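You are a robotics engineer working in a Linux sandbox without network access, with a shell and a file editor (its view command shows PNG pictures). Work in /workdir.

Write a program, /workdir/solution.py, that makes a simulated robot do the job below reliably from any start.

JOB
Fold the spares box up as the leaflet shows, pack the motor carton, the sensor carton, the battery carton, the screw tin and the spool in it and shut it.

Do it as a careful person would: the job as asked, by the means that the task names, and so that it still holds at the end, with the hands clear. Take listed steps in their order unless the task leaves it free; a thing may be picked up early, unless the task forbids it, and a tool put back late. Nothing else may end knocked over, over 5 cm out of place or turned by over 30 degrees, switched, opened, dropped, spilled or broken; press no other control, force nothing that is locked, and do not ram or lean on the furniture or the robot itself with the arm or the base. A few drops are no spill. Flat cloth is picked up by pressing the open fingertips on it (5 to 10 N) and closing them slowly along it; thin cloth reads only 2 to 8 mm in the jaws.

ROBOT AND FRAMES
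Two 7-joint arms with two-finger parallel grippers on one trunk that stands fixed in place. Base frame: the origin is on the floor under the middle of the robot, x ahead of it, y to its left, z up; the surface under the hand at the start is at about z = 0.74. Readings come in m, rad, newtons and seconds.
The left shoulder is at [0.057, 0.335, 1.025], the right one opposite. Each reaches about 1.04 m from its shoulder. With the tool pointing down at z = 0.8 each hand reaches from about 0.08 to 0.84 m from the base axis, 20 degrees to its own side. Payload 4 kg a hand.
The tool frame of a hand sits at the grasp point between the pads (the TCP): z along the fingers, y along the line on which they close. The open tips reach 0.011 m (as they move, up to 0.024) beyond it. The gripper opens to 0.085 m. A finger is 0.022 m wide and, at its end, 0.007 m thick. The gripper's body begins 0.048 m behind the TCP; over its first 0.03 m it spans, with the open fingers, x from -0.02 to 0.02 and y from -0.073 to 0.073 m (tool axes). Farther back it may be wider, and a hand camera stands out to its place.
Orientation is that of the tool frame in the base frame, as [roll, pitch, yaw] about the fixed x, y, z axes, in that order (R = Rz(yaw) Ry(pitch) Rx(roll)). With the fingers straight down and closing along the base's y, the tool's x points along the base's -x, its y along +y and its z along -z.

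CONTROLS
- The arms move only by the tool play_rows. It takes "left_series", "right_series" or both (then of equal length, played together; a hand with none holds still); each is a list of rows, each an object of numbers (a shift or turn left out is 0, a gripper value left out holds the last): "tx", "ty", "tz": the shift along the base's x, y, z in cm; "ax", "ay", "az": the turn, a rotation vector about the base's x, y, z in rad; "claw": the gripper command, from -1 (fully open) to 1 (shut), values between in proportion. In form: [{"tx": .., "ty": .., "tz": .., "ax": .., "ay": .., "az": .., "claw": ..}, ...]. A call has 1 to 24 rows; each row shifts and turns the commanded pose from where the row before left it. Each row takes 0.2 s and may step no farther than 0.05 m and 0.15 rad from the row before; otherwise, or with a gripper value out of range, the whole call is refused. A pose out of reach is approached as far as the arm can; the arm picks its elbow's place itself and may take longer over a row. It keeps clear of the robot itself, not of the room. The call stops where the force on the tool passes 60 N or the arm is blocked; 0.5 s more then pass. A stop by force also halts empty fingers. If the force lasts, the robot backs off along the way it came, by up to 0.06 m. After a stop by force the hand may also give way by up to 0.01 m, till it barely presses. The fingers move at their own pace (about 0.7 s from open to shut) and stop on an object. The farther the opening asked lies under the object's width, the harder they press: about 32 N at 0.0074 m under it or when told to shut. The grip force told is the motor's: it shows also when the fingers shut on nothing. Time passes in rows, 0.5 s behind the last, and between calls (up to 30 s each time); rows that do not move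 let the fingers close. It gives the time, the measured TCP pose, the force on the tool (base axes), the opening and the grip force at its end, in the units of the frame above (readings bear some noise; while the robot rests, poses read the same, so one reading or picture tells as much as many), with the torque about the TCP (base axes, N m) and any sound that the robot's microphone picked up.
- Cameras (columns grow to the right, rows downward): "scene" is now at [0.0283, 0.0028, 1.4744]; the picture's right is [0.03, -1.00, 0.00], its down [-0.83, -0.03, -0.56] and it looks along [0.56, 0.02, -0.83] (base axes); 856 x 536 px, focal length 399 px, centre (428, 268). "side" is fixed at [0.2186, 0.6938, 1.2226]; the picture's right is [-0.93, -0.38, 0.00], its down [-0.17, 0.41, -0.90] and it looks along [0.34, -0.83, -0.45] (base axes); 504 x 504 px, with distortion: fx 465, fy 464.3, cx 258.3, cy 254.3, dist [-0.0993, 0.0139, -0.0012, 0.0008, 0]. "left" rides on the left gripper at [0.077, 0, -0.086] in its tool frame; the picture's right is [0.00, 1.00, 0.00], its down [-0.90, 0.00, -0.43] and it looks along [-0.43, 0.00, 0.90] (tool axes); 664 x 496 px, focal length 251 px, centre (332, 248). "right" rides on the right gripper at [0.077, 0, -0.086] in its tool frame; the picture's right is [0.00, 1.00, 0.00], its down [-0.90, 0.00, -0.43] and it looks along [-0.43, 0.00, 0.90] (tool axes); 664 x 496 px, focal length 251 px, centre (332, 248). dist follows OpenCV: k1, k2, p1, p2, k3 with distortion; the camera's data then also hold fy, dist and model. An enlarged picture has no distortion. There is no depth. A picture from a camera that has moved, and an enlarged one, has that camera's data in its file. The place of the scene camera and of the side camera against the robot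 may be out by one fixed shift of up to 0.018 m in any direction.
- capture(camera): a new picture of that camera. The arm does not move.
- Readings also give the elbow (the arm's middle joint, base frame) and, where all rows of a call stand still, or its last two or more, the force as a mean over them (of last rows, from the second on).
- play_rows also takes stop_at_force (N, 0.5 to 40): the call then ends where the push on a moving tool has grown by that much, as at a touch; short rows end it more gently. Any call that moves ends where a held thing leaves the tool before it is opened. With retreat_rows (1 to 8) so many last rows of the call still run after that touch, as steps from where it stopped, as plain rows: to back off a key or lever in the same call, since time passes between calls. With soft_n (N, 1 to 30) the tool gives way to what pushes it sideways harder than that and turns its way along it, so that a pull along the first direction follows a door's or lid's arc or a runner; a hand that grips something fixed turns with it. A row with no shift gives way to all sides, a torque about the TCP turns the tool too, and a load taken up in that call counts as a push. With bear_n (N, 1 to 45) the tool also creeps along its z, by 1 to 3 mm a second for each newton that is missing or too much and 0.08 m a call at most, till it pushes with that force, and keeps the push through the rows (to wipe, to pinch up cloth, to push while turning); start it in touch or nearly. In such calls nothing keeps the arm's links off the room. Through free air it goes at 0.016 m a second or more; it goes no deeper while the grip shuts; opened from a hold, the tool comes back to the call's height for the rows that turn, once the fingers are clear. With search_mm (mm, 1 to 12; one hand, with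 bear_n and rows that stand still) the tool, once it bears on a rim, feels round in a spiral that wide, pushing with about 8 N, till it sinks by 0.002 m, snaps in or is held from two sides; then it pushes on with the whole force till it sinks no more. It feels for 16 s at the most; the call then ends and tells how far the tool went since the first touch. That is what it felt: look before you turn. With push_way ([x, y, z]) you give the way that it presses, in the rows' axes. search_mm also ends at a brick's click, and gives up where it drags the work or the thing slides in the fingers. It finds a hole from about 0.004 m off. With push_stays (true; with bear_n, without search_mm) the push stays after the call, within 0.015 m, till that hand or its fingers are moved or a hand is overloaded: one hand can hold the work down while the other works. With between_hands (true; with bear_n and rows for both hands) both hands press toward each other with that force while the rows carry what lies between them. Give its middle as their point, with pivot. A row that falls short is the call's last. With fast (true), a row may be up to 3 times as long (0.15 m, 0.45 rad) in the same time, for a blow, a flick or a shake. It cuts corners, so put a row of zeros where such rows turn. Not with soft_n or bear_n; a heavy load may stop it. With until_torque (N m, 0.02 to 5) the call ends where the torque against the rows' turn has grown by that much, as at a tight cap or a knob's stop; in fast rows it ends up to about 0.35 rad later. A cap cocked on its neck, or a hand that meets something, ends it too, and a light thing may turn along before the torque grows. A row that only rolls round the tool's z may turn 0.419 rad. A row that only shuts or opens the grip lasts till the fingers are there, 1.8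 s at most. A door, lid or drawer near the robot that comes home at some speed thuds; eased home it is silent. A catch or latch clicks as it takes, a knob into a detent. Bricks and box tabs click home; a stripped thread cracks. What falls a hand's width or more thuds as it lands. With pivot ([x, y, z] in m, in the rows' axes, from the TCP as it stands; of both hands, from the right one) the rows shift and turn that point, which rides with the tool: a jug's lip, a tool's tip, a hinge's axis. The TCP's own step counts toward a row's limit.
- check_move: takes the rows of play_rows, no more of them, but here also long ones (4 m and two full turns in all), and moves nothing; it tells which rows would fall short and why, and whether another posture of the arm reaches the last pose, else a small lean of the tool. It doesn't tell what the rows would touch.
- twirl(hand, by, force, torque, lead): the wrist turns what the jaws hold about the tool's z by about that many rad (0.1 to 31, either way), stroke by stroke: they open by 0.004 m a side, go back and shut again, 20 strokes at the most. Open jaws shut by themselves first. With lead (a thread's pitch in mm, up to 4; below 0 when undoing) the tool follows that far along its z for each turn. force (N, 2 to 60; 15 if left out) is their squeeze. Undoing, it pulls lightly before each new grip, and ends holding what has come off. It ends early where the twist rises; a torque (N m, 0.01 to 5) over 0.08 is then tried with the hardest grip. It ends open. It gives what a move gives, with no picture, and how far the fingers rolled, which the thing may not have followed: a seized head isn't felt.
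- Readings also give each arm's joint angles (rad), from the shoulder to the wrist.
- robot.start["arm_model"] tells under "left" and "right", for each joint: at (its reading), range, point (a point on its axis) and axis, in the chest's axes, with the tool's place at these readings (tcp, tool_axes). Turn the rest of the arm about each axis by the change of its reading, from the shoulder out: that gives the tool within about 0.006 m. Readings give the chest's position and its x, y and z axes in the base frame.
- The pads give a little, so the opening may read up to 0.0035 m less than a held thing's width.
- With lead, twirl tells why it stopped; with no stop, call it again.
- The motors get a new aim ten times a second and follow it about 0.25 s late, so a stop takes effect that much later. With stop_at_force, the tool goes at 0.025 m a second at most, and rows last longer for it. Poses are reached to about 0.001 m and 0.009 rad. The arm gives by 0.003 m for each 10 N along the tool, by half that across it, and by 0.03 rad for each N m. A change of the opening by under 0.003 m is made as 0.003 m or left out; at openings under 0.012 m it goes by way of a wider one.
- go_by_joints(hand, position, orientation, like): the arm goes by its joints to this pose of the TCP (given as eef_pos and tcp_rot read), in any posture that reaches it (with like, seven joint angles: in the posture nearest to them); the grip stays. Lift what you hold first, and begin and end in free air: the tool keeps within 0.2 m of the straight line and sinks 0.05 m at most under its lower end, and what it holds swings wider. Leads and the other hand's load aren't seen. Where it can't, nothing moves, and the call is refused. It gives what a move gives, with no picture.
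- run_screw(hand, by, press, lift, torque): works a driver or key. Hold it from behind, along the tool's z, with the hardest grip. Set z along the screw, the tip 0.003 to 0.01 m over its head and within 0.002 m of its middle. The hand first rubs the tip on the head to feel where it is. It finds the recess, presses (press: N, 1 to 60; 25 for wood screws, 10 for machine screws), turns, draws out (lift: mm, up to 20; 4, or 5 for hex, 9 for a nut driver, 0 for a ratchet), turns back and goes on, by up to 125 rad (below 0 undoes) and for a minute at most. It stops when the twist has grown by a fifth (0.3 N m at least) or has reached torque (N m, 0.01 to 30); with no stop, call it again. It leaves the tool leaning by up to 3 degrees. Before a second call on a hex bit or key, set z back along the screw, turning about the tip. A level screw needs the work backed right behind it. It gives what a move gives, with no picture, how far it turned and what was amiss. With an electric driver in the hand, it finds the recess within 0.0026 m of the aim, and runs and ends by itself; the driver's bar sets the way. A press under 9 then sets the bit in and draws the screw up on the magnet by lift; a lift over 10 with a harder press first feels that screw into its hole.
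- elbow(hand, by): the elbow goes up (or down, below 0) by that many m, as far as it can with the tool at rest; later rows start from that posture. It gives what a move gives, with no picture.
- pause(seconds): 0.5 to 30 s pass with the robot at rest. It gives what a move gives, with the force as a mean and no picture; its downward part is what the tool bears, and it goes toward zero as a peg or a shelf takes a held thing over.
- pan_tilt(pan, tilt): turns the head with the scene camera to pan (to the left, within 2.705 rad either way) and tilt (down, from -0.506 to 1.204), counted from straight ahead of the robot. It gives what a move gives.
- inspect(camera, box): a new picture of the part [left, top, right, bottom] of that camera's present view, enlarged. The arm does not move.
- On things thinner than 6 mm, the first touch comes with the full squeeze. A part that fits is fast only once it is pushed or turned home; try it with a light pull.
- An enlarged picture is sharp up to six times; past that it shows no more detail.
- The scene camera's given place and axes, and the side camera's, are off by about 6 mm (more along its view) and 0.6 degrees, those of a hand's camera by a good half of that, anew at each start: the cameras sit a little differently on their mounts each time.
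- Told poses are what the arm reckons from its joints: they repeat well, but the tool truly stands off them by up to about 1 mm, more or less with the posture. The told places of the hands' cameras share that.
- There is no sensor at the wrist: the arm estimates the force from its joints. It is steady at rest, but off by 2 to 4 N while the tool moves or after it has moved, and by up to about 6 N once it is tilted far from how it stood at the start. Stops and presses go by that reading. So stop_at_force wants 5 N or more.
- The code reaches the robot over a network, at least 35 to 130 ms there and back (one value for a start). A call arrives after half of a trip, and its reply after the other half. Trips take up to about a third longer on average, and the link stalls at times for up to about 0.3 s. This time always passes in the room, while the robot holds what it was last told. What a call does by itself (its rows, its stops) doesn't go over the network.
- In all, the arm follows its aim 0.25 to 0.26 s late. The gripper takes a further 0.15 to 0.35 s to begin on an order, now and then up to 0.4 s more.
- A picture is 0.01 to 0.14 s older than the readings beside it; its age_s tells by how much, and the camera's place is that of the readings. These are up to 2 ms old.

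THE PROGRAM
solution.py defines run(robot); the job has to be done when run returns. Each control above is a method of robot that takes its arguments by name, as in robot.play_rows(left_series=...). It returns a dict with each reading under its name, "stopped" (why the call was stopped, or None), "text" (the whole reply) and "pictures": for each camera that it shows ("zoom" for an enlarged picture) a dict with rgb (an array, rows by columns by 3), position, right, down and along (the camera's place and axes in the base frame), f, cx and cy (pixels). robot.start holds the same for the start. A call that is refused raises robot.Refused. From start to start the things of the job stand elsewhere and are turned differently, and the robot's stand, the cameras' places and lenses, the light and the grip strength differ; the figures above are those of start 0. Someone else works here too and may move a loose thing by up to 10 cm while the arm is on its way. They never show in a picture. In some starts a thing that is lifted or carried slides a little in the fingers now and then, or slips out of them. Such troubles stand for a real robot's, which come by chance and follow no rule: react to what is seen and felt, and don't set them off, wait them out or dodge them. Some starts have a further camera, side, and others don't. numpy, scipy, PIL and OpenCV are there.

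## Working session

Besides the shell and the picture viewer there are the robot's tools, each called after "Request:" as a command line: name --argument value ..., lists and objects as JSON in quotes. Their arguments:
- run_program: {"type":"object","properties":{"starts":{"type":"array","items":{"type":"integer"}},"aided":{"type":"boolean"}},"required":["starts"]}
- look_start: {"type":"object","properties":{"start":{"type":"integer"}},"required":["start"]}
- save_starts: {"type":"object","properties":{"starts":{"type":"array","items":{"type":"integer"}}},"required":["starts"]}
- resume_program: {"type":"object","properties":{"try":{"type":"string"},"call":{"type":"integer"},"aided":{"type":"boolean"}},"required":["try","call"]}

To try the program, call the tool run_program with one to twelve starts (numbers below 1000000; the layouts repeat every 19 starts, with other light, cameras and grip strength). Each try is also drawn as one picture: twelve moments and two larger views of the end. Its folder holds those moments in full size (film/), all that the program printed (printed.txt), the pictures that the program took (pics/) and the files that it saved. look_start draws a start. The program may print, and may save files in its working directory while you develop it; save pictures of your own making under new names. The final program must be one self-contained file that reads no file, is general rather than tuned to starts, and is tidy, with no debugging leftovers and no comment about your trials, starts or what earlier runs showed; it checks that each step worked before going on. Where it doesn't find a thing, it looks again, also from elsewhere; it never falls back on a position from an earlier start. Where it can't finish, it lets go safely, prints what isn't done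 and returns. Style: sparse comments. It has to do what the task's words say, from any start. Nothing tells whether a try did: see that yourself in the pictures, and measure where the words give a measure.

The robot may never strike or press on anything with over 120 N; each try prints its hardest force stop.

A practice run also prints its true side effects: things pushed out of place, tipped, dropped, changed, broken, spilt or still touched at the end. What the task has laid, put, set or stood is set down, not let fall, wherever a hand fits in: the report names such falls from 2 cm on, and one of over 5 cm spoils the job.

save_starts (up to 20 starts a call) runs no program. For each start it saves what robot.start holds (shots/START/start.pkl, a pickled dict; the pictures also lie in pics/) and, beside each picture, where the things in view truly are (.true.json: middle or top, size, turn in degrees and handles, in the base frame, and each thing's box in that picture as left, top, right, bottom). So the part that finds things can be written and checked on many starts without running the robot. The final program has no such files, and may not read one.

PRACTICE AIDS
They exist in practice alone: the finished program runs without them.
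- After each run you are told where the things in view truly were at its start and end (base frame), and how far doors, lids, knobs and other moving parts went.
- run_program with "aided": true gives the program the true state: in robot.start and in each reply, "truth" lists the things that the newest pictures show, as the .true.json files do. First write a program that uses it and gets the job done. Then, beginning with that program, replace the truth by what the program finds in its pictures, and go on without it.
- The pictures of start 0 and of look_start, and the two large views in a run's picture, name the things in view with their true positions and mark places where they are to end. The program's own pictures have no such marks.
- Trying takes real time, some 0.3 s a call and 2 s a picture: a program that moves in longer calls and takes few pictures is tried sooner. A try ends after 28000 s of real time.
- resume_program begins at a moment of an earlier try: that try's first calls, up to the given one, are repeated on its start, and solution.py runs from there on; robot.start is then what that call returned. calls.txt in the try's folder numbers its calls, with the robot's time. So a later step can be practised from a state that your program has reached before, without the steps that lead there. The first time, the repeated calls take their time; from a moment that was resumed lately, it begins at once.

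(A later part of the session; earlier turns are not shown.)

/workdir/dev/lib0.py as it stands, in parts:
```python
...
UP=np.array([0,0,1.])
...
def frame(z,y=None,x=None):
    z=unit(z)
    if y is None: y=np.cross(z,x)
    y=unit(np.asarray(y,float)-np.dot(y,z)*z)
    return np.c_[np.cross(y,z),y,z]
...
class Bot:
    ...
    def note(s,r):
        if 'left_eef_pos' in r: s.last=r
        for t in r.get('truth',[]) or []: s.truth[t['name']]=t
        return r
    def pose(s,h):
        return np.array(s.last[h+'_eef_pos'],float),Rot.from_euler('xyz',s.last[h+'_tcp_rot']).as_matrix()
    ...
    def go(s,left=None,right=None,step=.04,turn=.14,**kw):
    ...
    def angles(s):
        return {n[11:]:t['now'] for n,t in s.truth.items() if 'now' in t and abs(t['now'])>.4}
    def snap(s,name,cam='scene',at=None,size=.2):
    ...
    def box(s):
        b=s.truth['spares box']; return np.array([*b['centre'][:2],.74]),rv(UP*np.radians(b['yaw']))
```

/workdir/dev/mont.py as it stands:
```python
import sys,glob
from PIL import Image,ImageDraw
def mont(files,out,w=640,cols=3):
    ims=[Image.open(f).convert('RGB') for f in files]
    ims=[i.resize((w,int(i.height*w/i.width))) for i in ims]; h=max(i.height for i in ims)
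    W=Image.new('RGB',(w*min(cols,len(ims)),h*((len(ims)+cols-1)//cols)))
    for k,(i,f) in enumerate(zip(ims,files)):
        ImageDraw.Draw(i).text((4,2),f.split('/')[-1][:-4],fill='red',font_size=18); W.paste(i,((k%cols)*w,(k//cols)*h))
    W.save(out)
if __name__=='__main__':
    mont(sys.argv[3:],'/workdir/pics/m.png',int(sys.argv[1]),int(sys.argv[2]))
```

Request:
resume_program --try "runs/003_start3" --call 5 --aided true

```text
start 3: the program ran to its end; ended at 26 s after 22 calls; force stops 0; side effects: kit box is still touched; picture: runs/006_start3/film.png
truly, at the start (base frame, m): spares box middle [0.549, 0.092, 0.741], turned -168.0 degrees; motor carton middle [0.756, 0.037, 0.75], turned 105.0 degrees; spares box inside top [0.55, 0.091, 0.743], turned -168.0 degrees; sensor carton middle [0.778, 0.203, 0.749], turned 153.0 degrees; battery carton middle [0.803, 0.264, 0.748], turned -177.0 degrees; screw tin middle [0.769, -0.209, 0.748], turned 179.0 degrees; spool middle [0.803, -0.042, 0.749], turned 91.0 degrees; alcohol bottle middle [0.553, -0.308, 0.786], turned -90.0 degrees; spares box right lid wing middle [0.488, -0.125, 0.741], turned to 0.0 degrees (shut 90.0, open 0.0); flux bottle middle [0.492, -0.308, 0.772], turned -90.0 degrees; lens fluid bottle middle [0.435, -0.308, 0.781], turned -90.0 degrees; spares box lid flap middle [0.61, -0.189, 0.741], turned to 0.0 degrees (shut 90.0, open 0.0); glue remover bottle middle [0.615, -0.308, 0.777], turned -90.0 degrees; spares box lid middle [0.591, -0.1, 0.741], turned to 0.0 degrees (shut 90.0, open 0.0); contact cleaner bottle middle [0.675, -0.308, 0.79], turned -90.0 degrees; spares box right back ear middle [0.458, -0.03, 0.741], turned to 0.0 degrees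 (shut 90.0, open 0.0)
truly, at the end (base frame, m): spares box middle [0.551, 0.094, 0.741], turned -168.0 degrees; motor carton middle [0.756, 0.037, 0.75], turned 105.0 degrees; spares box inside top [0.551, 0.092, 0.743], turned -168.0 degrees; sensor carton middle [0.778, 0.203, 0.749], turned 153.0 degrees; battery carton middle [0.803, 0.264, 0.748], turned -177.0 degrees; screw tin middle [0.769, -0.209, 0.748], turned 179.0 degrees; spool middle [0.803, -0.042, 0.749], turned 91.0 degrees; spares box back wall middle [0.572, -0.005, 0.741], turned to 0.0 degrees (shut 90.0, open 0.0); spares box right side middle [0.438, 0.069, 0.741], turned to 0.0 degrees (shut 90.0, open 0.0); spares box right front ear middle [0.416, 0.169, 0.742], turned to 0.0 degrees (shut 90.0, open 0.0); spares box right back ear middle [0.459, -0.029, 0.742], turned to 0.0 degrees (shut 90.0, open 0.0); spares box left back ear middle [0.685, 0.02, 0.742], turned to 0.0 degrees (shut 90.0, open 0.0); spares box left side middle [0.664, 0.118, 0.742], turned to 0.0 degrees (shut 90.0, open 0.0); spares box front wall middle [0.53, 0.192, 0.742], turned to -0.0 degrees (shut 90.0, open 0.0); spares box lid middle [0.592, -0.098, 0.742], turned to -0.0 degrees (shut 90.0, open 0.0); spares box wall top middle [0.524, 0.219, 0.742], turned to -0.0 degrees (shut 90.0, open 0.0)
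truly, parts that move: spares box right lid wing turns from 90 (shut) to 0 (open) degrees: 0 at the start, 0 to 0 on the way, 0 at the end; spares box lid flap turns from 90 (shut) to 0 (open) degrees: 0 at the start, 0 to 0 on the way, 0 at the end; spares box lid turns from 90 (shut) to 0 (open) degrees: 0 at the start, 0 to 0 on the way, -0 at the end; spares box right back ear turns from 90 (shut) to 0 (open) degrees: 0 at the start, 0 to 0 on the way, 0 at the end; spares box back wall turns from 90 (shut) to 0 (open) degrees: -0 at the start, -0 to -0 on the way, 0 at the end; spares box right side turns from 90 (shut) to 0 (open) degrees: 0 at the start, 0 to 0 on the way, 0 at the end; spares box right front ear turns from 90 (shut) to 0 (open) degrees: -0 at the start, -0 to -0 on the way, 0 at the end; spares box left side turns from 90 (shut) to 0 (open) degrees: 0 at the start, 0 to 0 on the way, 0 at the end
1.0
a [146.2 -50.5  29.5] [ 2.4 -0.6  0.4] [ 4.   3.2 15. ] {} [0.551, 0.093, 0.741]
a [146.7 -50.1   9.8] [ 1.9  1.8 -0.3] [ 3.8  3.1 15. ] {} [0.551, 0.093, 0.741]
STOP stopped in row 1 (left hand): the force on the tool changed by as much as was asked; the commanded pose now lies on the row's line, as far along as the tool got
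a [146.2 -50.4   2.1] [-0.7 -0.1  0.9] [ 3.8  3.1 15. ] {} [0.551, 0.093, 0.741]
140 [139.9 -50.    2.5] [ 0.9 -1.2 -0.5] [ 3.6  2.8 14.8] {} [0.551, 0.093, 0.741]
138 [138.1 -49.8   2.8] [ 0.5 -1.8 -0.3] [ 3.6  3.  14.9] {} [0.551, 0.093, 0.741]
136 [136.3 -49.    2.9] [ 1.1 -1.9  1.8] [ 3.3  2.8 14.7] {} [0.551, 0.093, 0.741]
135 [135.8 -49.3   3.2] [ 1.3 -1.7  2. ] [ 3.3  2.9 14.8] {} [0.551, 0.093, 0.741]
2 [134.8 -49.3   3.8] [ 0.4 -2.3 -0.1] [ 3.4  2.9 14.9] {} [0.551, 0.093, 0.741]
4 [134.4 -49.5   6. ] [-0.  -2.5 -1.4] [ 3.3  2.8 14.9] {} [0.551, 0.093, 0.741]
6 [134.5 -49.2   7.3] [ 0.4 -2.1 -1.8] [ 3.2  2.7 14.8] {} [0.551, 0.093, 0.741]
10 [134.4 -49.3  10.9] [ 1.9 -1.8 -4.8] [ 3.1  2.6 14.6] {} [0.551, 0.094, 0.741]
20 [132.  -50.1  19.1] [ 0.   0.7 -3.2] [ 3.2  2.7 14.8] {} [0.551, 0.094, 0.741]
30 [128.4 -49.4  26. ] [ 0.2 -0.9 -2.6] [ 3.1  2.7 14.7] {} [0.551, 0.094, 0.741]
40 [124.3 -49.5  33.3] [ 0.7 -0.  -2.3] [ 2.9  2.6 14.7] {} [0.551, 0.094, 0.741]
50 [117.9 -50.   39. ] [-0.2  0.8 -0.8] [ 3.   2.5 14.6] {} [0.551, 0.094, 0.741]
60 [111.7 -49.4  43.6] [0.2 0.1 0.4] [ 3.   2.5 14.7] {} [0.551, 0.094, 0.741]
(100, 38) [ 99.8 -48.9  38.1] [ 2.  -1.6 -0.4] [ 3.   2.6 14.8] {} [0.551, 0.094, 0.741]
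```

```bash
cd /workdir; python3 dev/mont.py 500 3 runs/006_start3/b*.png
```

```text
(no output)
```

View /workdir/pics/m.png

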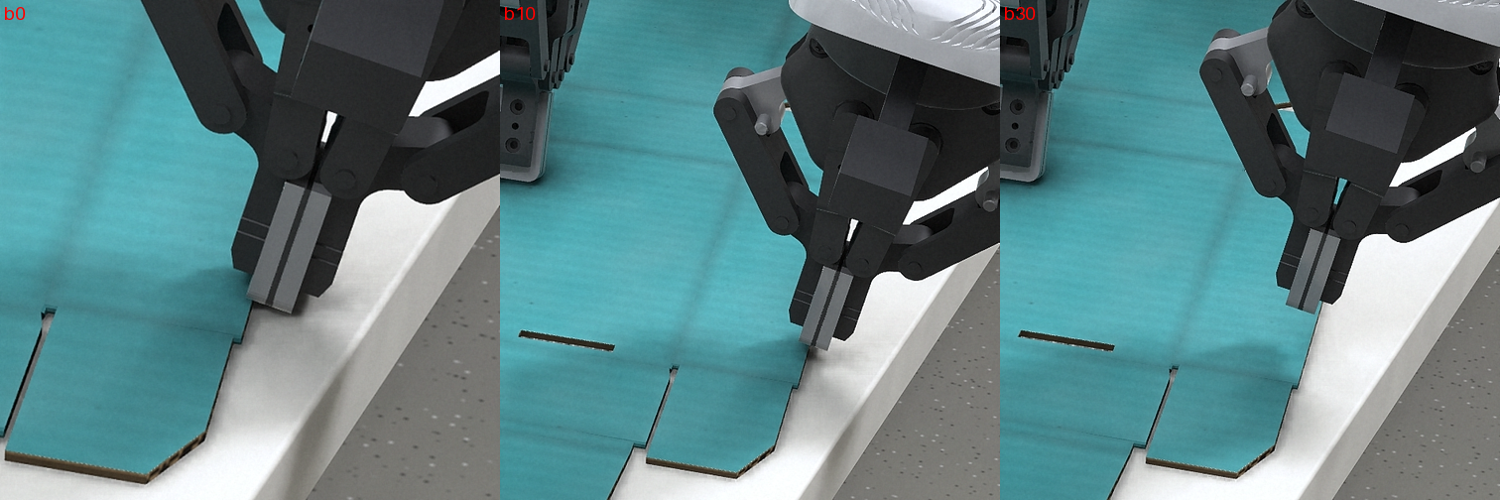

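```bash
cd /workdir; cat > dev/e3.py <<'EOF'
def run(robot):
    B=Bot(robot); c,M=B.box(); ex,ey=M[:,0],M[:,1]
    W=lambda x,y,z: c+M@np.array([x,y,z])/1000
    th=np.radians(6)
    B.go(right=[B.cmd['right']]*6,bear_n=30,push_stays=True,push_way=[0,0,-1])
    B.go(left=[(W(175,-50,70),B.cmd['left'][1])])
    Rl=frame(-UP*np.cos(th)-ex*np.sin(th),x=-ey); sg=np.sign(Rl[:,1]@ex)
    nose=np.array([0,sg*.0425,.011])
    N=lambda p,R=Rl:(p-R@nose,R)
    def rep(tag):
        p,R=B.pose('left'); n=M.T@(p+R@nose-c)*1000
        print(tag,n.round(1),(M.T@B.last['left_force']).round(1),(M.T@B.last['right_force']).round(1),B.angles(),B.truth['spares box']['centre'],B.last['left_width'])
    B.go(left=[(*N(W(146,-50,30)),-1)]);rep('a')
    B.go(left=[N(W(146,-50,10))]);rep('a')
    B.go(left=[N(W(146,-50,-5))],stop_at_force=6);rep('a')
    p,R=B.pose('left'); z0=(p+R@nose-c)[2]*1000
    for x in (140,138,136,134,133):
        B.go(left=[N(W(x,-50,z0))]);rep(x)
    B.snap('b0','side',W(130,-50,10),.06)
    for a in (2,4,6,10,20,30,40,50,60):
        t=np.radians(a); B.go(left=[N(W(85.5+47.5*np.cos(t),-50,z0+47.5*np.sin(t)))]);rep(a)
        if a in(10,30):B.snap('b%d'%a,'side',W(100,0,10),.1)
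        if a>9 and B.angles().get('right side',0)<4: return
    for x,z in ((100,38),(90,35),(120,35),(80,35),(120,35),(70,33),(120,33),(60,28),(120,28)):
        B.go(left=[N(W(x,-50,z))],step=.015);rep((x,z))
EOF
cat dev/lib0.py dev/e3.py > solution.py
```

```text
(no output)
```

Request:
resume_program --try "runs/003_start3" --call 5 --aided true

```text
start 3: the program ran to its end; ended at 25 s after 18 calls; force stops 0; side effects: kit box is still touched; picture: runs/007_start3/film.png
truly, at the start (base frame, m): spares box middle [0.549, 0.092, 0.741], turned -168.0 degrees; motor carton middle [0.756, 0.037, 0.75], turned 105.0 degrees; spares box inside top [0.55, 0.091, 0.743], turned -168.0 degrees; sensor carton middle [0.778, 0.203, 0.749], turned 153.0 degrees; battery carton middle [0.803, 0.264, 0.748], turned -177.0 degrees; screw tin middle [0.769, -0.209, 0.748], turned 179.0 degrees; spool middle [0.803, -0.042, 0.749], turned 91.0 degrees; alcohol bottle middle [0.553, -0.308, 0.786], turned -90.0 degrees; spares box right lid wing middle [0.488, -0.125, 0.741], turned to 0.0 degrees (shut 90.0, open 0.0); flux bottle middle [0.492, -0.308, 0.772], turned -90.0 degrees; lens fluid bottle middle [0.435, -0.308, 0.781], turned -90.0 degrees; spares box lid flap middle [0.61, -0.189, 0.741], turned to 0.0 degrees (shut 90.0, open 0.0); glue remover bottle middle [0.615, -0.308, 0.777], turned -90.0 degrees; spares box lid middle [0.591, -0.1, 0.741], turned to 0.0 degrees (shut 90.0, open 0.0); contact cleaner bottle middle [0.675, -0.308, 0.79], turned -90.0 degrees; spares box right back ear middle [0.458, -0.03, 0.741], turned to 0.0 degrees (shut 90.0, open 0.0)
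truly, at the end (base frame, m): spares box middle [0.553, 0.095, 0.741], turned -168.0 degrees; motor carton middle [0.756, 0.037, 0.75], turned 105.0 degrees; spares box inside top [0.554, 0.093, 0.743], turned -168.0 degrees; sensor carton middle [0.778, 0.203, 0.749], turned 153.0 degrees; battery carton middle [0.803, 0.264, 0.748], turned -177.0 degrees; screw tin middle [0.769, -0.209, 0.748], turned 179.0 degrees; spool middle [0.803, -0.042, 0.749], turned 91.0 degrees; spares box back wall middle [0.574, -0.004, 0.742], turned to 0.0 degrees (shut 90.0, open 0.0); spares box right side middle [0.44, 0.071, 0.741], turned to 0.0 degrees (shut 90.0, open 0.0); spares box right front ear middle [0.419, 0.172, 0.742], turned to 0.0 degrees (shut 90.0, open 0.0); spares box front wall middle [0.533, 0.194, 0.742], turned to 0.0 degrees (shut 90.0, open 0.0); spares box wall top middle [0.527, 0.22, 0.742], turned to -0.0 degrees (shut 90.0, open 0.0); spares box right back ear middle [0.461, -0.027, 0.742], turned to 0.0 degrees (shut 90.0, open 0.0); spares box left back ear middle [0.687, 0.02, 0.742], turned to 0.0 degrees (shut 90.0, open 0.0); spares box left side middle [0.667, 0.119, 0.742], turned to 0.0 degrees (shut 90.0, open 0.0); spares box inner wall middle [0.522, 0.247, 0.742], turned to -0.0 degrees (shut 90.0, open 0.0)
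truly, parts that move: spares box right lid wing turns from 90 (shut) to 0 (open) degrees: 0 at the start, 0 to 0 on the way, 0 at the end; spares box lid flap turns from 90 (shut) to 0 (open) degrees: 0 at the start, 0 to 0 on the way, 0 at the end; spares box lid turns from 90 (shut) to 0 (open) degrees: 0 at the start, 0 to 0 on the way, -0 at the end; spares box right back ear turns from 90 (shut) to 0 (open) degrees: 0 at the start, 0 to 0 on the way, 0 at the end; spares box back wall turns from 90 (shut) to 0 (open) degrees: -0 at the start, -0 to -0 on the way, 0 at the end; spares box right side turns from 90 (shut) to 0 (open) degrees: 0 at the start, 0 to 7.2 on the way, 0 at the end; spares box right front ear turns from 90 (shut) to 0 (open) degrees: -0 at the start, -0 to -0 on the way, 0 at the end; spares box left side turns from 90 (shut) to 0 (open) degrees: 0 at the start, 0 to 0 on the way, 0 at the end
a [146.4 -49.6  29.7] [ 0.5  0.4 -0.6] [ 7.8  5.6 28.9] {} [0.551, 0.094, 0.741] 0.0853
a [146.6 -50.2   9.6] [0.5 0.4 0.2] [ 7.4  5.2 28.6] {} [0.551, 0.094, 0.741] 0.0853
STOP stopped in row 1 (left hand): the force on the tool changed by as much as was asked; the commanded pose now lies on the row's line, as far along as the tool got
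a [146.9 -49.8   0.3] [ 0.1 -3.   2.7] [ 7.   5.2 28.5] {} [0.551, 0.094, 0.741] 0.0853
140 [139.2 -50.    0.5] [-0.1  0.1 -0.1] [ 7.   5.  28.5] {} [0.551, 0.094, 0.741] 0.0853
138 [138.1 -49.9   0.4] [ 1.3 -1.   0.5] [ 6.7  4.8 28.2] {} [0.551, 0.094, 0.741] 0.0853
136 [137.2 -50.1   0.4] [ 3.4 -0.2 -1.6] [ 6.4  4.7 28.2] {} [0.551, 0.094, 0.741] 0.0853
134 [136.3 -50.5   0.3] [ 5.1 -1.8 -0.9] [ 6.9  4.5 29.2] {} [0.552, 0.094, 0.741] 0.0853
133 [135.9 -50.6   0.2] [ 6.  -1.8 -0.5] [ 5.9  4.1 28.9] {} [0.552, 0.094, 0.741] 0.0853
2 [135.5 -50.9   0.3] [ 5.6 -1.7 -1.8] [ 5.2  4.1 29.2] {} [0.553, 0.095, 0.741] 0.0853
4 [135.  -51.    2.2] [ 4.7 -0.1 -3.4] [ 4.8  3.8 28.7] {'right side': 2.2} [0.553, 0.095, 0.741] 0.0853
6 [134.9 -51.1   3.9] [ 2.2 -0.5 -4.9] [ 4.7  3.7 28.6] {'right side': 4.3} [0.553, 0.095, 0.741] 0.0853
10 [134.6 -51.    6.4] [ 3.7 -2.  -4.7] [ 4.4  3.7 28.5] {'right side': 7.2} [0.553, 0.095, 0.741] 0.0853
20 [129.7 -50.3  16. ] [-0.9  0.4 -1.5] [ 4.1  3.5 28.4] {} [0.553, 0.095, 0.741] 0.0853
```

```bash
cd /workdir; cat > dev/e3.py <<'EOF'
def run(robot):
    B=Bot(robot); c,M=B.box(); ex,ey=M[:,0],M[:,1]
    W=lambda x,y,z: c+M@np.array([x,y,z])/1000
    th=np.radians(8)
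    p,R=B.cmd['right']
    B.go(right=[(p+ex*.005+ey*.002,R)]*6,bear_n=30,push_stays=True,push_way=[0,0,-1])
    B.go(left=[(W(175,-50,70),B.cmd['left'][1])])
    Rl=frame(-UP*np.cos(th)-ex*np.sin(th),x=-ey); sg=np.sign(Rl[:,1]@ex)
    nose=np.array([0,sg*.0425,.011])
    N=lambda p,R=Rl:(p-R@nose,R)
    def rep(tag):
        p,R=B.pose('left'); n=M.T@(p+R@nose-c)*1000
        print(tag,n.round(1),(M.T@B.last['left_force']).round(1),(M.T@B.last['right_force']).round(1),B.angles(),B.truth['spares box']['centre'])
    B.go(left=[(*N(W(146,-50,30)),-1)]);rep('a')
    B.go(left=[N(W(146,-50,-5))],stop_at_force=6);rep('a')
    p,R=B.pose('left'); z0=(p+R@nose-c)[2]*1000
    for x in (138,134,130):
        B.go(left=[N(W(x,-50,z0))]);rep(x)
    for a in (4,10,15,20,30,40,50,60):
        t=np.radians(a); B.go(left=[N(W(91.5+39*np.cos(t),-50,z0+min(a*.2,2)+44*np.sin(t)))]);rep(a)
        if a in(10,30):B.snap('b%d'%a,'side',W(100,0,10),.1)
        if a>9 and B.angles().get('right side',0)<4: return
    for x,z in ((100,33),(90,33),(120,33),(80,33),(120,33),(70,30),(120,30),(60,26),(120,26)):
        B.go(left=[N(W(x,-50,z))],step=.015);rep((x,z))
    for i in range(2):
        B.note(robot.pause(seconds=10));rep('wait')
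    B.snap('b','side',c)
EOF
cat dev/lib0.py dev/e3.py > solution.py
```

```text
(no output)
```

Request:
resume_program --try "runs/003_start3" --call 5 --aided true

```text
start 3: the program ran to its end; ended at 23 s after 13 calls; force stops 0; side effects: kit box is still touched; picture: runs/008_start3/film.png
truly, at the start (base frame, m): spares box middle [0.549, 0.092, 0.741], turned -168.0 degrees; motor carton middle [0.756, 0.037, 0.75], turned 105.0 degrees; spares box inside top [0.55, 0.091, 0.743], turned -168.0 degrees; sensor carton middle [0.778, 0.203, 0.749], turned 153.0 degrees; battery carton middle [0.803, 0.264, 0.748], turned -177.0 degrees; screw tin middle [0.769, -0.209, 0.748], turned 179.0 degrees; spool middle [0.803, -0.042, 0.749], turned 91.0 degrees; alcohol bottle middle [0.553, -0.308, 0.786], turned -90.0 degrees; spares box right lid wing middle [0.488, -0.125, 0.741], turned to 0.0 degrees (shut 90.0, open 0.0); flux bottle middle [0.492, -0.308, 0.772], turned -90.0 degrees; lens fluid bottle middle [0.435, -0.308, 0.781], turned -90.0 degrees; spares box lid flap middle [0.61, -0.189, 0.741], turned to 0.0 degrees (shut 90.0, open 0.0); glue remover bottle middle [0.615, -0.308, 0.777], turned -90.0 degrees; spares box lid middle [0.591, -0.1, 0.741], turned to 0.0 degrees (shut 90.0, open 0.0); contact cleaner bottle middle [0.675, -0.308, 0.79], turned -90.0 degrees; spares box right back ear middle [0.458, -0.03, 0.741], turned to 0.0 degrees (shut 90.0, open 0.0)
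truly, at the end (base frame, m): spares box middle [0.552, 0.093, 0.741], turned -168.0 degrees; motor carton middle [0.756, 0.037, 0.75], turned 105.0 degrees; spares box inside top [0.552, 0.092, 0.743], turned -168.0 degrees; sensor carton middle [0.778, 0.203, 0.749], turned 153.0 degrees; battery carton middle [0.803, 0.264, 0.748], turned -177.0 degrees; screw tin middle [0.769, -0.209, 0.748], turned 179.0 degrees; spool middle [0.803, -0.042, 0.749], turned 91.0 degrees; spares box back wall middle [0.572, -0.005, 0.742], turned to 0.0 degrees (shut 90.0, open 0.0); spares box right side middle [0.439, 0.07, 0.742], turned to 0.1 degrees (shut 90.0, open 0.0); spares box right front ear middle [0.418, 0.171, 0.742], turned to 0.0 degrees (shut 90.0, open 0.0); spares box front wall middle [0.532, 0.192, 0.742], turned to 0.0 degrees (shut 90.0, open 0.0); spares box wall top middle [0.526, 0.219, 0.742], turned to -0.0 degrees (shut 90.0, open 0.0); spares box right back ear middle [0.459, -0.028, 0.742], turned to 0.0 degrees (shut 90.0, open 0.0); spares box left back ear middle [0.685, 0.019, 0.742], turned to 0.0 degrees (shut 90.0, open 0.0); spares box left side middle [0.665, 0.117, 0.742], turned to 0.0 degrees (shut 90.0, open 0.0); spares box inner wall middle [0.521, 0.245, 0.742], turned to -0.0 degrees (shut 90.0, open 0.0)
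truly, parts that move: spares box right lid wing turns from 90 (shut) to 0 (open) degrees: 0 at the start, 0 to 0 on the way, 0 at the end; spares box lid flap turns from 90 (shut) to 0 (open) degrees: 0 at the start, 0 to 0 on the way, 0 at the end; spares box lid turns from 90 (shut) to 0 (open) degrees: 0 at the start, 0 to 0 on the way, -0 at the end; spares box right back ear turns from 90 (shut) to 0 (open) degrees: 0 at the start, 0 to 0 on the way, 0 at the end; spares box back wall turns from 90 (shut) to 0 (open) degrees: -0 at the start, -0 to -0 on the way, 0 at the end; spares box right side turns from 90 (shut) to 0 (open) degrees: 0 at the start, 0 to 12.8 on the way, 0.1 at the end; spares box right front ear turns from 90 (shut) to 0 (open) degrees: -0 at the start, -0 to -0 on the way, 0 at the end; spares box left side turns from 90 (shut) to 0 (open) degrees: 0 at the start, 0 to 0 on the way, 0 at the end
a [145.6 -49.3  30.3] [0.8 0.8 0.2] [ 2.1  3.4 30.8] {} [0.55, 0.093, 0.741]
STOP stopped in row 1 (left hand): the force on the tool changed by as much as was asked; the commanded pose now lies on the row's line, as far along as the tool got
a [145.4 -50.3   0.6] [ 0.7 -1.2  0.4] [ 1.9  3.3 30.7] {} [0.55, 0.093, 0.741]
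138 [139.2 -49.5   0.6] [ 2.2 -0.5  1.7] [ 1.8  3.3 30.7] {} [0.55, 0.093, 0.741]
134 [138.2 -49.6   0.6] [ 6.9 -0.3  0.9] [ 1.7  3.2 30.4] {} [0.55, 0.093, 0.741]
130 [136.9 -50.3   0.5] [12.1 -0.3  2.2] [-0.2  2.2 28.7] {} [0.551, 0.093, 0.741]
4 [136.5 -50.3   2.8] [ 8.7 -0.5 -2.8] [ 0.1  2.5 29.7] {'right side': 2.8} [0.552, 0.093, 0.741]
10 [135.4 -50.4   8. ] [ 9.5 -1.9 -3.7] [-0.2  2.6 29.6] {'right side': 9.2} [0.552, 0.093, 0.741]
15 [134.7 -50.7  11. ] [ 8.9 -0.9 -3.7] [-0.3  2.3 29.4] {'right side': 12.8} [0.552, 0.093, 0.741]
20 [129.1 -49.2  17.3] [ 0.3 -0.8 -0.9] [-0.3  2.4 29.6] {} [0.552, 0.093, 0.741]
```

```bash
cd /workdir; cat > dev/e3.py <<'EOF'
def run(robot):
    B=Bot(robot); c,M=B.box(); ex,ey=M[:,0],M[:,1]
    W=lambda x,y,z: c+M@np.array([x,y,z])/1000
    th=np.radians(3)
    p,R=B.cmd['right']
    B.go(right=[(p+ex*.008+ey*.002,R)]*6,bear_n=36,push_stays=True,push_way=[0,0,-1])
    B.go(left=[(W(175,-50,70),B.cmd['left'][1])])
    Rl=frame(-UP*np.cos(th)-ex*np.sin(th),x=-ey); sg=np.sign(Rl[:,1]@ex)
    nose=np.array([0,sg*.0425,.011])
    N=lambda p,R=Rl:(p-R@nose,R)
    def rep(tag):
        p,R=B.pose('left'); n=M.T@(p+R@nose-c)*1000
        print(tag,n.round(1),(M.T@B.last['left_force']).round(1),(M.T@B.last['right_force']).round(1),B.angles(),B.truth['spares box']['centre'],B.last['left_width'])
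    B.go(left=[(*N(W(146,-50,30)),-1)]);rep('a')
    B.go(left=[N(W(146,-50,-5))],stop_at_force=6);rep('a')
    p,R=B.pose('left'); z0=(p+R@nose-c)[2]*1000
    for x in (138,132,126):
        B.go(left=[N(W(x,-50,z0-1))]);rep(x)
    for a in (4,10,15,20,25,30,40,50,60):
        t=np.radians(a); B.go(left=[N(W(91.5+35*np.cos(t),-50,z0+min(a*.2,2)+42*np.sin(t)))]);rep(a)
        if a in(10,30):B.snap('b%d'%a,'side',W(100,0,10),.1)
        if a>9 and B.angles().get('right side',0)<4: return
    for x,z in ((100,33),(90,33),(120,33),(80,33),(120,33),(70,30),(120,30),(60,26),(120,26)):
        B.go(left=[N(W(x,-50,z))],step=.015);rep((x,z))
    for i in range(2):
        B.note(robot.pause(seconds=10));rep('wait')
    B.snap('b','side',c)
EOF
cat dev/lib0.py dev/e3.py > solution.py
```

```text
(no output)
```

Request:
resume_program --try "runs/003_start3" --call 5 --aided true

```text
start 3: the program ran to its end; ended at 59 s after 31 calls; force stops 0; side effects: kit box is still touched; picture: runs/009_start3/film.png
truly, at the start (base frame, m): spares box middle [0.549, 0.092, 0.741], turned -168.0 degrees; motor carton middle [0.756, 0.037, 0.75], turned 105.0 degrees; spares box inside top [0.55, 0.091, 0.743], turned -168.0 degrees; sensor carton middle [0.778, 0.203, 0.749], turned 153.0 degrees; battery carton middle [0.803, 0.264, 0.748], turned -177.0 degrees; screw tin middle [0.769, -0.209, 0.748], turned 179.0 degrees; spool middle [0.803, -0.042, 0.749], turned 91.0 degrees; alcohol bottle middle [0.553, -0.308, 0.786], turned -90.0 degrees; spares box right lid wing middle [0.488, -0.125, 0.741], turned to 0.0 degrees (shut 90.0, open 0.0); flux bottle middle [0.492, -0.308, 0.772], turned -90.0 degrees; lens fluid bottle middle [0.435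, -0.308, 0.781], turned -90.0 degrees; spares box lid flap middle [0.61, -0.189, 0.741], turned to 0.0 degrees (shut 90.0, open 0.0); glue remover bottle middle [0.615, -0.308, 0.777], turned -90.0 degrees; spares box lid middle [0.591, -0.1, 0.741], turned to 0.0 degrees (shut 90.0, open 0.0); contact cleaner bottle middle [0.675, -0.308, 0.79], turned -90.0 degrees; spares box right back ear middle [0.458, -0.03, 0.741], turned to 0.0 degrees (shut 90.0, open 0.0)
truly, at the end (base frame, m): spares box middle [0.553, 0.093, 0.741], turned -169.0 degrees; motor carton middle [0.756, 0.037, 0.75], turned 105.0 degrees; spares box inside top [0.554, 0.091, 0.743], turned -169.0 degrees; sensor carton middle [0.778, 0.203, 0.749], turned 153.0 degrees; battery carton middle [0.803, 0.264, 0.748], turned -177.0 degrees; screw tin middle [0.769, -0.209, 0.748], turned 179.0 degrees; spool middle [0.803, -0.042, 0.749], turned 91.0 degrees; spares box back wall middle [0.572, -0.006, 0.742], turned to 0.0 degrees (shut 90.0, open 0.0); spares box right side middle [0.441, 0.071, 0.748], turned to 15.9 degrees (shut 90.0, open 0.0); spares box right front ear middle [0.422, 0.172, 0.748], turned to 0.0 degrees (shut 90.0, open 0.0); spares box front wall middle [0.534, 0.192, 0.742], turned to 0.0 degrees (shut 90.0, open 0.0); spares box wall top middle [0.529, 0.219, 0.742], turned to -0.0 degrees (shut 90.0, open 0.0); spares box right back ear middle [0.46, -0.027, 0.748], turned to 0.1 degrees (shut 90.0, open 0.0); spares box left back ear middle [0.686, 0.016, 0.742], turned to 0.0 degrees (shut 90.0, open 0.0); spares box left side middle [0.667, 0.115, 0.742], turned to 0.0 degrees (shut 90.0, open 0.0); spares box inner wall middle [0.524, 0.245, 0.742], turned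 to -0.0 degrees (shut 90.0, open 0.0)
truly, parts that move: spares box right lid wing turns from 90 (shut) to 0 (open) degrees: 0 at the start, 0 to 0 on the way, 0 at the end; spares box lid flap turns from 90 (shut) to 0 (open) degrees: 0 at the start, 0 to 0 on the way, 0 at the end; spares box lid turns from 90 (shut) to 0 (open) degrees: 0 at the start, 0 to 0 on the way, -0 at the end; spares box right back ear turns from 90 (shut) to 0 (open) degrees: 0 at the start, 0 to 0.1 on the way, 0.1 at the end; spares box back wall turns from 90 (shut) to 0 (open) degrees: -0 at the start, -0 to -0 on the way, 0 at the end; spares box right side turns from 90 (shut) to 0 (open) degrees: 0 at the start, 0 to 36.2 on the way, 15.9 at the end; spares box right front ear turns from 90 (shut) to 0 (open) degrees: -0 at the start, -0 to -0 on the way, 0 at the end; spares box left side turns from 90 (shut) to 0 (open) degrees: 0 at the start, 0 to 0 on the way, 0 at the end
.1] {} [0.55, 0.093, 0.741] 0.0853
138 [139.2 -50.9   0.1] [2.2 0.7 1.3] [ 0.5  3.7 37. ] {} [0.55, 0.093, 0.741] 0.0853
132 [138.4 -51.    0.1] [ 9.7 -3.3  5.6] [ 0.4  3.7 36.8] {} [0.55, 0.093, 0.741] 0.0856
126 [136.7 -51.5   0.1] [17.6 -3.   6. ] [-1.   3.  35.8] {} [0.552, 0.093, 0.741] 0.0856
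4 [135.1 -51.8   1.7] [13.4 -2.5 -2. ] [-1.5  2.  35.1] {'right side': 2.1} [0.553, 0.093, 0.741] 0.0856
10 [134.  -52.1   7.3] [13.6 -4.  -2.9] [-1.6  2.1 35.1] {'right side': 8.9} [0.553, 0.093, 0.741] 0.0856
15 [132.9 -52.2  11.1] [13.3 -4.6 -3.5] [-1.8  2.  35.1] {'right side': 13.5} [0.553, 0.093, 0.741] 0.0856
20 [132.  -52.4  14.3] [12.2 -3.7 -3.4] [-2.1  1.9 35. ] {'right side': 17.5} [0.554, 0.093, 0.741] 0.0856
25 [130.3 -52.4  18.3] [12.1 -3.7 -2.6] [-2.2  1.9 35. ] {'right side': 22.5} [0.554, 0.093, 0.741] 0.0856
30 [128.6 -52.4  21.6] [11.8 -4.1 -2.1] [-2.4  1.8 34.8] {'right side': 26.7} [0.554, 0.093, 0.741] 0.0856
40 [123.9 -51.8  28.6] [ 9.8 -1.9  1.1] [-2.6  1.7 34.7] {'right side': 36.2} [0.554, 0.093, 0.741] 0.0856
50 [114.2 -50.8  33.8] [ 1.  -1.2 -1. ] [-2.6  1.6 34.4] {'right side': 15.9} [0.554, 0.093, 0.741] 0.0853
60 [109.9 -50.7  38. ] [ 0.7 -0.5 -1.2] [-2.3  1.9 35.1] {'right side': 15.9} [0.554, 0.093, 0.741] 0.0853
(100, 33) [100.3 -50.3  33.5] [ 0.6 -0.9  0.2] [-2.   2.  35.3] {'right side': 15.9} [0.554, 0.093, 0.741] 0.0853
(90, 33) [ 90.5 -49.9  33.3] [ 3.2 -0.8 -1.1] [-2.3  1.9 35. ] {'right side': 15.9} [0.554, 0.093, 0.741] 0.0853
(120, 33) [120.7 -50.   33.3] [ 0.3  0.  -1. ] [-2.3  1.9 35.1] {'right side': 15.9} [0.554, 0.093, 0.741] 0.0853
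(80, 33) [ 80.2 -50.4  33.1] [ 2.7  0.6 -0.7] [-2.1  2.  35.1] {'right side': 15.9} [0.554, 0.093, 0.741] 0.0853
(120, 33) [120.5 -50.4  33. ] [-0.1 -0.2 -0.7] [-2.3  1.9 35.1] {'right side': 15.9} [0.554, 0.093, 0.741] 0.0853
(70, 30) [ 69.8 -51.   29.8] [ 0.9  0.9 -0.4] [-1.9  2.  35.5] {'right side': 15.9} [0.554, 0.093, 0.741] 0.0853
(120, 30) [120.4 -50.4  29.2] [-0.1 -0.5 -1. ] [-2.3  1.7 34.9] {'right side': 15.9} [0.554, 0.093, 0.741] 0.0853
(60, 26) [ 63.3 -50.6  26.1] [ 0.5 -0.6 -0.5] [-2.1  1.9 35. ] {'right side': 15.9} [0.554, 0.093, 0.741] 0.0853
(120, 26) [124.4 -50.4  25.8] [-1.7 -1.2 -1.5] [-2.2  1.9 35. ] {'right side': 15.9} [0.554, 0.093, 0.741] 0.0853
wait [124.1 -50.6  25.7] [-1.7 -1.3 -1.6] [-2.   1.7 35.2] {'right side': 15.9} [0.554, 0.093, 0.741] 0.0853
wait [124.1 -50.6  25.7] [-1.6 -1.2 -1.7] [-1.6  1.8 35.3] {'right side': 15.9} [0.553, 0.093, 0.741] 0.0853
```

```bash
cd /workdir
cat > dev/lib1.py <<'EOF'
import numpy as np, time, pickle
from PIL import Image
from scipy.spatial.transform import Rotation as Rot
np.set_printoptions(suppress=True, precision=1, linewidth=200)
X,Y,Z=np.eye(3)
rad=np.radians
def unit(v):
    v=np.asarray(v,float); return v/np.linalg.norm(v)
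def rv(v): return Rot.from_rotvec(v).as_matrix()
def tip(claw):
    w=42.5*(1-claw)/2
    return w, 11+np.sqrt(57.15**2-(w-4.9)**2)-43.04-.9*(1-w/42.5)
class Bot:
    "box frame in mm: x toward the robot, y toward the lid; hand F is on the front wall's side, L on the lid's"
    def __init__(s,robot):
        s.r=robot; s.last=robot.start; s.truth={}; s.cams={}; s.note(robot.start)
        s.cmd={h:s.pose(h) for h in('left','right')}; s.n=0
        s.locate()
    def locate(s):
        b=s.truth['spares box']; s.c=np.array([*b['centre'][:2],.74]); M=rv(Z*rad(b['yaw']))
        s.mir=M[0,0]>0
        if s.mir: M=M*[-1,1,1]
        s.M=M; s.h=dict(F='right',L='left') if s.mir else dict(F='left',L='right')
    def note(s,r):
        if 'left_eef_pos' in r: s.last=r
        if r.get('truth'): s.fresh={t['name'] for t in r['truth']}
        for t in r.get('truth',[]) or []: s.truth[t['name']]=t
        return r
    def pose(s,h):
        return np.array(s.last[h+'_eef_pos'],float),Rot.from_euler('xyz',s.last[h+'_tcp_rot']).as_matrix()
    def W(s,p): return s.c+s.M@np.array(p,float)/1000
    def P(s,p,z,cam,off=(0,0,24),claw=None):
        "pose with tool point at p; z along fingers, cam = rough tool x; off = (tool x, box-frame vector giving side of y or 0, tool z)"
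        z=unit(s.M@np.array(z,float)); x=s.M@np.array(cam,float); x=unit(x-(x@z)*z); y=np.cross(z,x)
        R=np.c_[x,y,z]; oy=off[1]
        if np.ndim(oy): oy=np.linalg.norm(oy)*np.sign((s.M@oy)@y)
        q=s.W(p)-R@np.array([off[0],oy,off[2]])/1000
        return (q,R) if claw is None else (q,R,claw)
    def at(s,H,off=(0,0,24)):
        p,R=s.pose(s.h[H]); oy=off[1]
        if np.ndim(oy): oy=np.linalg.norm(oy)*np.sign((s.M@oy)@R[:,1])
        return s.M.T@(p+R@np.array([off[0],oy,off[2]])/1000-s.c)*1000
    def rel(s,H,d,claw=None):
        p,R=s.cmd[s.h[H]]; q=p+s.M@np.array(d,float)/1000
        return (q,R) if claw is None else (q,R,claw)
    def force(s,H): return s.M.T@s.last[s.h[H]+'_force']
    def rows(s,h,way,step,turn):
        p,R=s.cmd[h]; out=[]
        for w in way:
            q,S=w[0],w[1]
            d=q-p; a=Rot.from_matrix(S@R.T).as_rotvec()
            n=max(1,int(np.ceil(max(np.linalg.norm(d)/step,np.linalg.norm(a)/turn))))
            for i in range(n):
                row=dict(tx=100*d[0]/n,ty=100*d[1]/n,tz=100*d[2]/n,ax=a[0]/n,ay=a[1]/n,az=a[2]/n)
                if len(w)>2: row['claw']=w[2]
                out.append({k:float(v) for k,v in row.items()})
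            p,R=q,S
        s.cmd[h]=(p,R)
        return out
    def go(s,F=None,L=None,step=.04,turn=.14,**kw):
        ser={s.h[H]:s.rows(s.h[H],w,step,turn) for H,w in(('F',F),('L',L)) if w}
        n=max(map(len,ser.values()))
        for v in ser.values(): v+= [{'tx':0.}]*(n-len(v))
        bad=False
        for i in range(0,n,24):
            r=s.note(s.r.play_rows(**{h+'_series':v[i:i+24] for h,v in ser.items()},**kw)); s.n+=1
            extra=[l for l in r['text'].split('\n') if not l.startswith(('t:','left_','right_','chest','head pan','left joints','right joints')) and 'as much as was asked' not in l]
            if extra: print('  !!',s.n,extra)
            if r['stopped'] or any('short' in l for l in extra): bad=True; break
        if bad or 'bear_n' in kw or 'soft_n' in kw:
            for h in ser: s.cmd[h]=s.pose(h)
        return r
    def hold(s,H,p,z,cam,n=30,pre=(0,0,0),claw=1):
        s.go(**{H:[s.P(np.add(p,[0,0,60]),z,cam,claw=claw),s.P(np.add(p,[0,0,10]),z,cam)]})
        s.go(**{H:[s.P(np.add(p,[0,0,-8]),z,cam)]},stop_at_force=6)
        s.go(**{H:[s.rel(H,0*Z)]*4},bear_n=n,push_stays=True,push_way=[0,0,-1])
        if np.any(pre): s.go(**{H:[s.rel(H,pre)]*3},bear_n=n,push_stays=True,push_way=[0,0,-1])
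    def free(s,H,up=60):
        s.cmd[s.h[H]]=s.pose(s.h[H]); s.go(**{H:[s.rel(H,Z*up)]}); s.cmd[s.h[H]]=s.pose(s.h[H])
    def angles(s):
        return ' '.join('%s%s=%.0f'%('' if n in s.fresh else '~',''.join(w[0] for w in n[11:].split()) if n[11:]!='lid' else 'lid',t['now']) for n,t in s.truth.items() if 'now' in t and abs(t['now'])>.6)
    def rep(s,tag,H='F',off=(0,0,24)):
        b=s.truth['spares box']
        print(s.n,tag,s.at(H,off),'F',s.force(H),s.angles(),s.M.T@(b['centre']-s.c)*1000,b['yaw'])
    def snap(s,name,cam='side',at=(0,0,20),size=.15):
        if at is None: r=s.note(s.r.capture(camera=cam)); P=r['pictures'][cam]
        else:
            if cam not in s.cams: s.cams[cam]=s.r.start['pictures'].get(cam) or s.r.capture(camera=cam)['pictures'][cam]; s.n+=cam not in s.r.start['pictures']
            c=s.cams[cam]; d=s.W(at)-c['position']; z=d@c['along']
            u=c['cx']+c['f']*(d@c['right'])/z; v=c['cy']+c['f']*(d@c['down'])/z; k=c['f']*size/z
            r=s.note(s.r.inspect(camera=cam,box=[int(u-k),int(v-k*.7),int(u+k),int(v+k*.7)])); P=r['pictures']['zoom']
        s.n+=1
        Image.fromarray(P['rgb']).save(name+'.png')
EOF
cat > dev/e4.py <<'EOF'
def lean(u,deg): return -Z*np.cos(rad(deg))-np.array(u)*np.sin(rad(deg))
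def run(robot):
    B=Bot(robot)
    for sg in (1,-1):
        u=X*sg; nose=(0,u*42.5,11); y=-35*Y
        B.hold('L',[0,45,3],lean(Y,30),X,36,pre=u*6)
        B.locate()
        z=lean(u,3)
        B.go(F=[B.P(u*146+y+Z*80,z,-Y,nose,-1),B.P(u*146+y+Z*10,z,-Y,nose)])
        B.go(F=[B.P(u*146+y-Z*5,z,-Y,nose)],stop_at_force=6); z0=B.at('F',nose)[2]; B.rep('table','F',nose)
        way=[B.P(u*x+y+Z*(z0-1),z,-Y,nose) for x in(138,130,124)]
        for a in (5,12,20,28,36,44,52):
            way.append(B.P(u*(89.5+35*np.cos(rad(a))-a*.0)+y+Z*(z0+1+41*np.sin(rad(a))),z,-Y,nose))
        B.go(F=way); B.rep('lifted','F',nose)
        B.go(F=[B.P(u*150+y+Z*38,z,-Y,nose)]); B.rep('free','F',nose)
        z=lean(u,25); nose=(0,u*42.5,11)
        B.go(F=[B.P(u*150+y+Z*10,z,-Y,nose)])
        B.go(F=[B.P(u*125+y+Z*10,z,-Y,nose),B.P(u*118+y+Z*22,z,-Y,nose),B.P(u*105+y+Z*33,z,-Y,nose)],step=.01); B.rep('under','F',nose)
        for a in (90,105,120,130):
            r=38; p=u*(91.5+r*np.cos(rad(a))+1.5-4)+y+Z*(1.5+r*np.sin(rad(a)))
            B.go(F=[B.P(p,z,-Y,nose)],step=.01); B.rep(a,'F',nose)
            B.go(F=[B.P(p+u*30,z,-Y,nose)],step=.01); B.rep('  back','F',nose)
            if sg<0 and a==120: break
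        B.snap('s%d'%sg)
        B.go(F=[B.rel('F',Z*70)])
        B.free('L')
EOF
cat dev/lib1.py dev/e4.py > solution.py
```

```text
(no output)
```

Request:
run_program --starts '[3]' --aided true

```text
start 3: the program ran to its end; ended at 49 s after 40 calls; force stops 0; side effects: none; picture: runs/010_start3/film.png
truly, at the start (base frame, m): spares box middle [0.549, 0.092, 0.741], turned -168.0 degrees; motor carton middle [0.756, 0.037, 0.75], turned 105.0 degrees; spares box inside top [0.55, 0.091, 0.743], turned -168.0 degrees; sensor carton middle [0.778, 0.203, 0.749], turned 153.0 degrees; battery carton middle [0.803, 0.264, 0.748], turned -177.0 degrees; screw tin middle [0.769, -0.209, 0.748], turned 179.0 degrees; spool middle [0.803, -0.042, 0.749], turned 91.0 degrees; alcohol bottle middle [0.553, -0.308, 0.786], turned -90.0 degrees; spares box right lid wing middle [0.488, -0.125, 0.741], turned to 0.0 degrees (shut 90.0, open 0.0); flux bottle middle [0.492, -0.308, 0.772], turned -90.0 degrees; lens fluid bottle middle [0.435, -0.308, 0.781], turned -90.0 degrees; spares box lid flap middle [0.61, -0.189, 0.741], turned to 0.0 degrees (shut 90.0, open 0.0); glue remover bottle middle [0.615, -0.308, 0.777], turned -90.0 degrees; spares box lid middle [0.591, -0.1, 0.741], turned to 0.0 degrees (shut 90.0, open 0.0); contact cleaner bottle middle [0.675, -0.308, 0.79], turned -90.0 degrees; spares box right back ear middle [0.458, -0.03, 0.741], turned to 0.0 degrees (shut 90.0, open 0.0)
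truly, at the end (base frame, m): spares box middle [0.555, 0.095, 0.742], turned -169.0 degrees; motor carton middle [0.756, 0.037, 0.75], turned 105.0 degrees; spares box inside top [0.555, 0.093, 0.743], turned -169.0 degrees; sensor carton middle [0.778, 0.203, 0.749], turned 153.0 degrees; battery carton middle [0.803, 0.264, 0.748], turned -177.0 degrees; screw tin middle [0.769, -0.209, 0.748], turned 179.0 degrees; spool middle [0.803, -0.042, 0.749], turned 91.0 degrees; spares box back wall middle [0.573, -0.004, 0.742], turned to -0.0 degrees (shut 90.0, open 0.0); spares box right back ear middle [0.465, -0.024, 0.756], turned to 0.1 degrees (shut 90.0, open 0.0); spares box right side middle [0.446, 0.074, 0.757], turned to 38.5 degrees (shut 90.0, open 0.0); spares box left back ear middle [0.687, 0.018, 0.742], turned to 0.1 degrees (shut 90.0, open 0.0); spares box left side middle [0.668, 0.116, 0.742], turned to 0.1 degrees (shut 90.0, open 0.0); spares box front wall middle [0.536, 0.194, 0.742], turned to 0.1 degrees (shut 90.0, open 0.0); spares box lid middle [0.591, -0.098, 0.742], turned to -0.0 degrees (shut 90.0, open 0.0); spares box wall top middle [0.531, 0.221, 0.742], turned to 0.0 degrees (shut 90.0, open 0.0); spares box inner wall middle [0.526, 0.247, 0.742], turned to -0.0 degrees (shut 90.0, open 0.0)
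truly, parts that move: spares box right lid wing turns from 90 (shut) to 0 (open) degrees: 0 at the start, 0 to 0 on the way, 0 at the end; spares box lid flap turns from 90 (shut) to 0 (open) degrees: 0 at the start, 0 to 0 on the way, 0 at the end; spares box lid turns from 90 (shut) to 0 (open) degrees: 0 at the start, -0.1 to 0 on the way, -0 at the end; spares box right back ear turns from 90 (shut) to 0 (open) degrees: 0 at the start, 0 to 0.1 on the way, 0.1 at the end; spares box back wall turns from 90 (shut) to 0 (open) degrees: -0 at the start, -0 to 0.1 on the way, -0 at the end; spares box left back ear turns from 90 (shut) to 0 (open) degrees: 0 at the start, 0 to 0.1 on the way, 0.1 at the end; spares box right side turns from 90 (shut) to 0 (open) degrees: 0 at the start, 0 to 81.6 on the way, 38.5 at the end; spares box left side turns from 90 (shut) to 0 (open) degrees: 0 at the start, 0 to 0.1 on the way, 0.1 at the end
 rad)']
27 table [-56.4 -36.  109.3] F [0.4 1.2 0.3] rs=38 [0. 0. 1.] -169.0
  !! 28 ['left hand out of reach, approached as far as the arm can: row 1 (row 1: joint 7 at its end (1 is at the shoulder); short by 0.028 m and 0.087 rad)']
28 lifted [-56.3 -36.1 109.4] F [0.4 1.2 0.4] rs=38 [0. 0. 1.] -169.0
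  !! 29 ['left hand out of reach, approached as far as the arm can: row 1 (row 1: joint 7 at its end (1 is at the shoulder); short by 0.038 m and 0.087 rad)']
29 free [-56.3 -36.1 109.4] F [0.4 1.1 0.4] rs=38 [0. 0. 1.] -169.0
  !! 30 ['left hand out of reach, approached as far as the arm can: row 1 (row 1: joint 7 at its end (1 is at the shoulder); short by 0.024 m and 0.122 rad)']
  !! 31 ['left hand out of reach, approached as far as the arm can: row 1 (row 1: joint 7 at its end (1 is at the shoulder); short by 0.01 m and 0.052 rad)']
31 under [-56.7 -36.2 107.6] F [-0.1  0.7  0.3] rs=38 [-1.2 -0.8  1. ] -169.0
  !! 32 ['left hand out of reach, approached as far as the arm can: row 1 (row 1: joint 7 at its end (1 is at the shoulder); short by 0.01 m and 0.105 rad)']
32 90 [-56.7 -36.3 107.6] F [-0.1  0.7  0.3] rs=38 [-1.2 -0.8  1. ] -169.0
  !! 33 ['left hand out of reach, approached as far as the arm can: row 1 (row 1: joint 7 at its end (1 is at the shoulder); short by 0.008 m and 0.07 rad)']
33   back [-57.4 -38.6 107.1] F [ 1.2  1.  -1.3] rs=38 [-1.2 -0.8  1. ] -169.0
  !! 34 ['left hand out of reach, approached as far as the arm can: row 1 (row 1: joint 7 at its end (1 is at the shoulder); short by 0.009 m and 0.105 rad)']
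34 105 [-57.5 -38.9 107.4] F [ 1.2  1.  -1.3] rs=38 [-1.2 -0.8  1. ] -169.0
  !! 35 ['left hand out of reach, approached as far as the arm can: row 1 (row 1: joint 7 at its end (1 is at the shoulder); short by 0.009 m and 0.087 rad)']
35   back [-57.4 -38.8 107.3] F [ 1.3  0.9 -1.3] rs=38 [-1.2 -0.8  1. ] -169.0
  !! 36 ['left hand out of reach, approached as far as the arm can: row 1 (row 1: joint 7 at its end (1 is at the shoulder); short by 0.009 m and 0.105 rad)']
36 120 [-57.4 -38.8 107.4] F [ 1.2  1.  -1.3] rs=38 [-1.2 -0.8  1. ] -169.0
  !! 37 ['left hand out of reach, approached as far as the arm can: row 1 (row 1: joint 7 at its end (1 is at the shoulder); short by 0.008 m and 0.07 rad)']
37   back [-58.4 -40.1 106.2] F [ 1.7  2.7 -2.4] rs=38 [-1.2 -0.8  1. ] -169.0
  !! 39 ['left hand out of reach, approached as far as the arm can: row 1 (row 1: joint 7 at its end (1 is at the shoulder); short by 0.012 m and 0.0 rad)']
```

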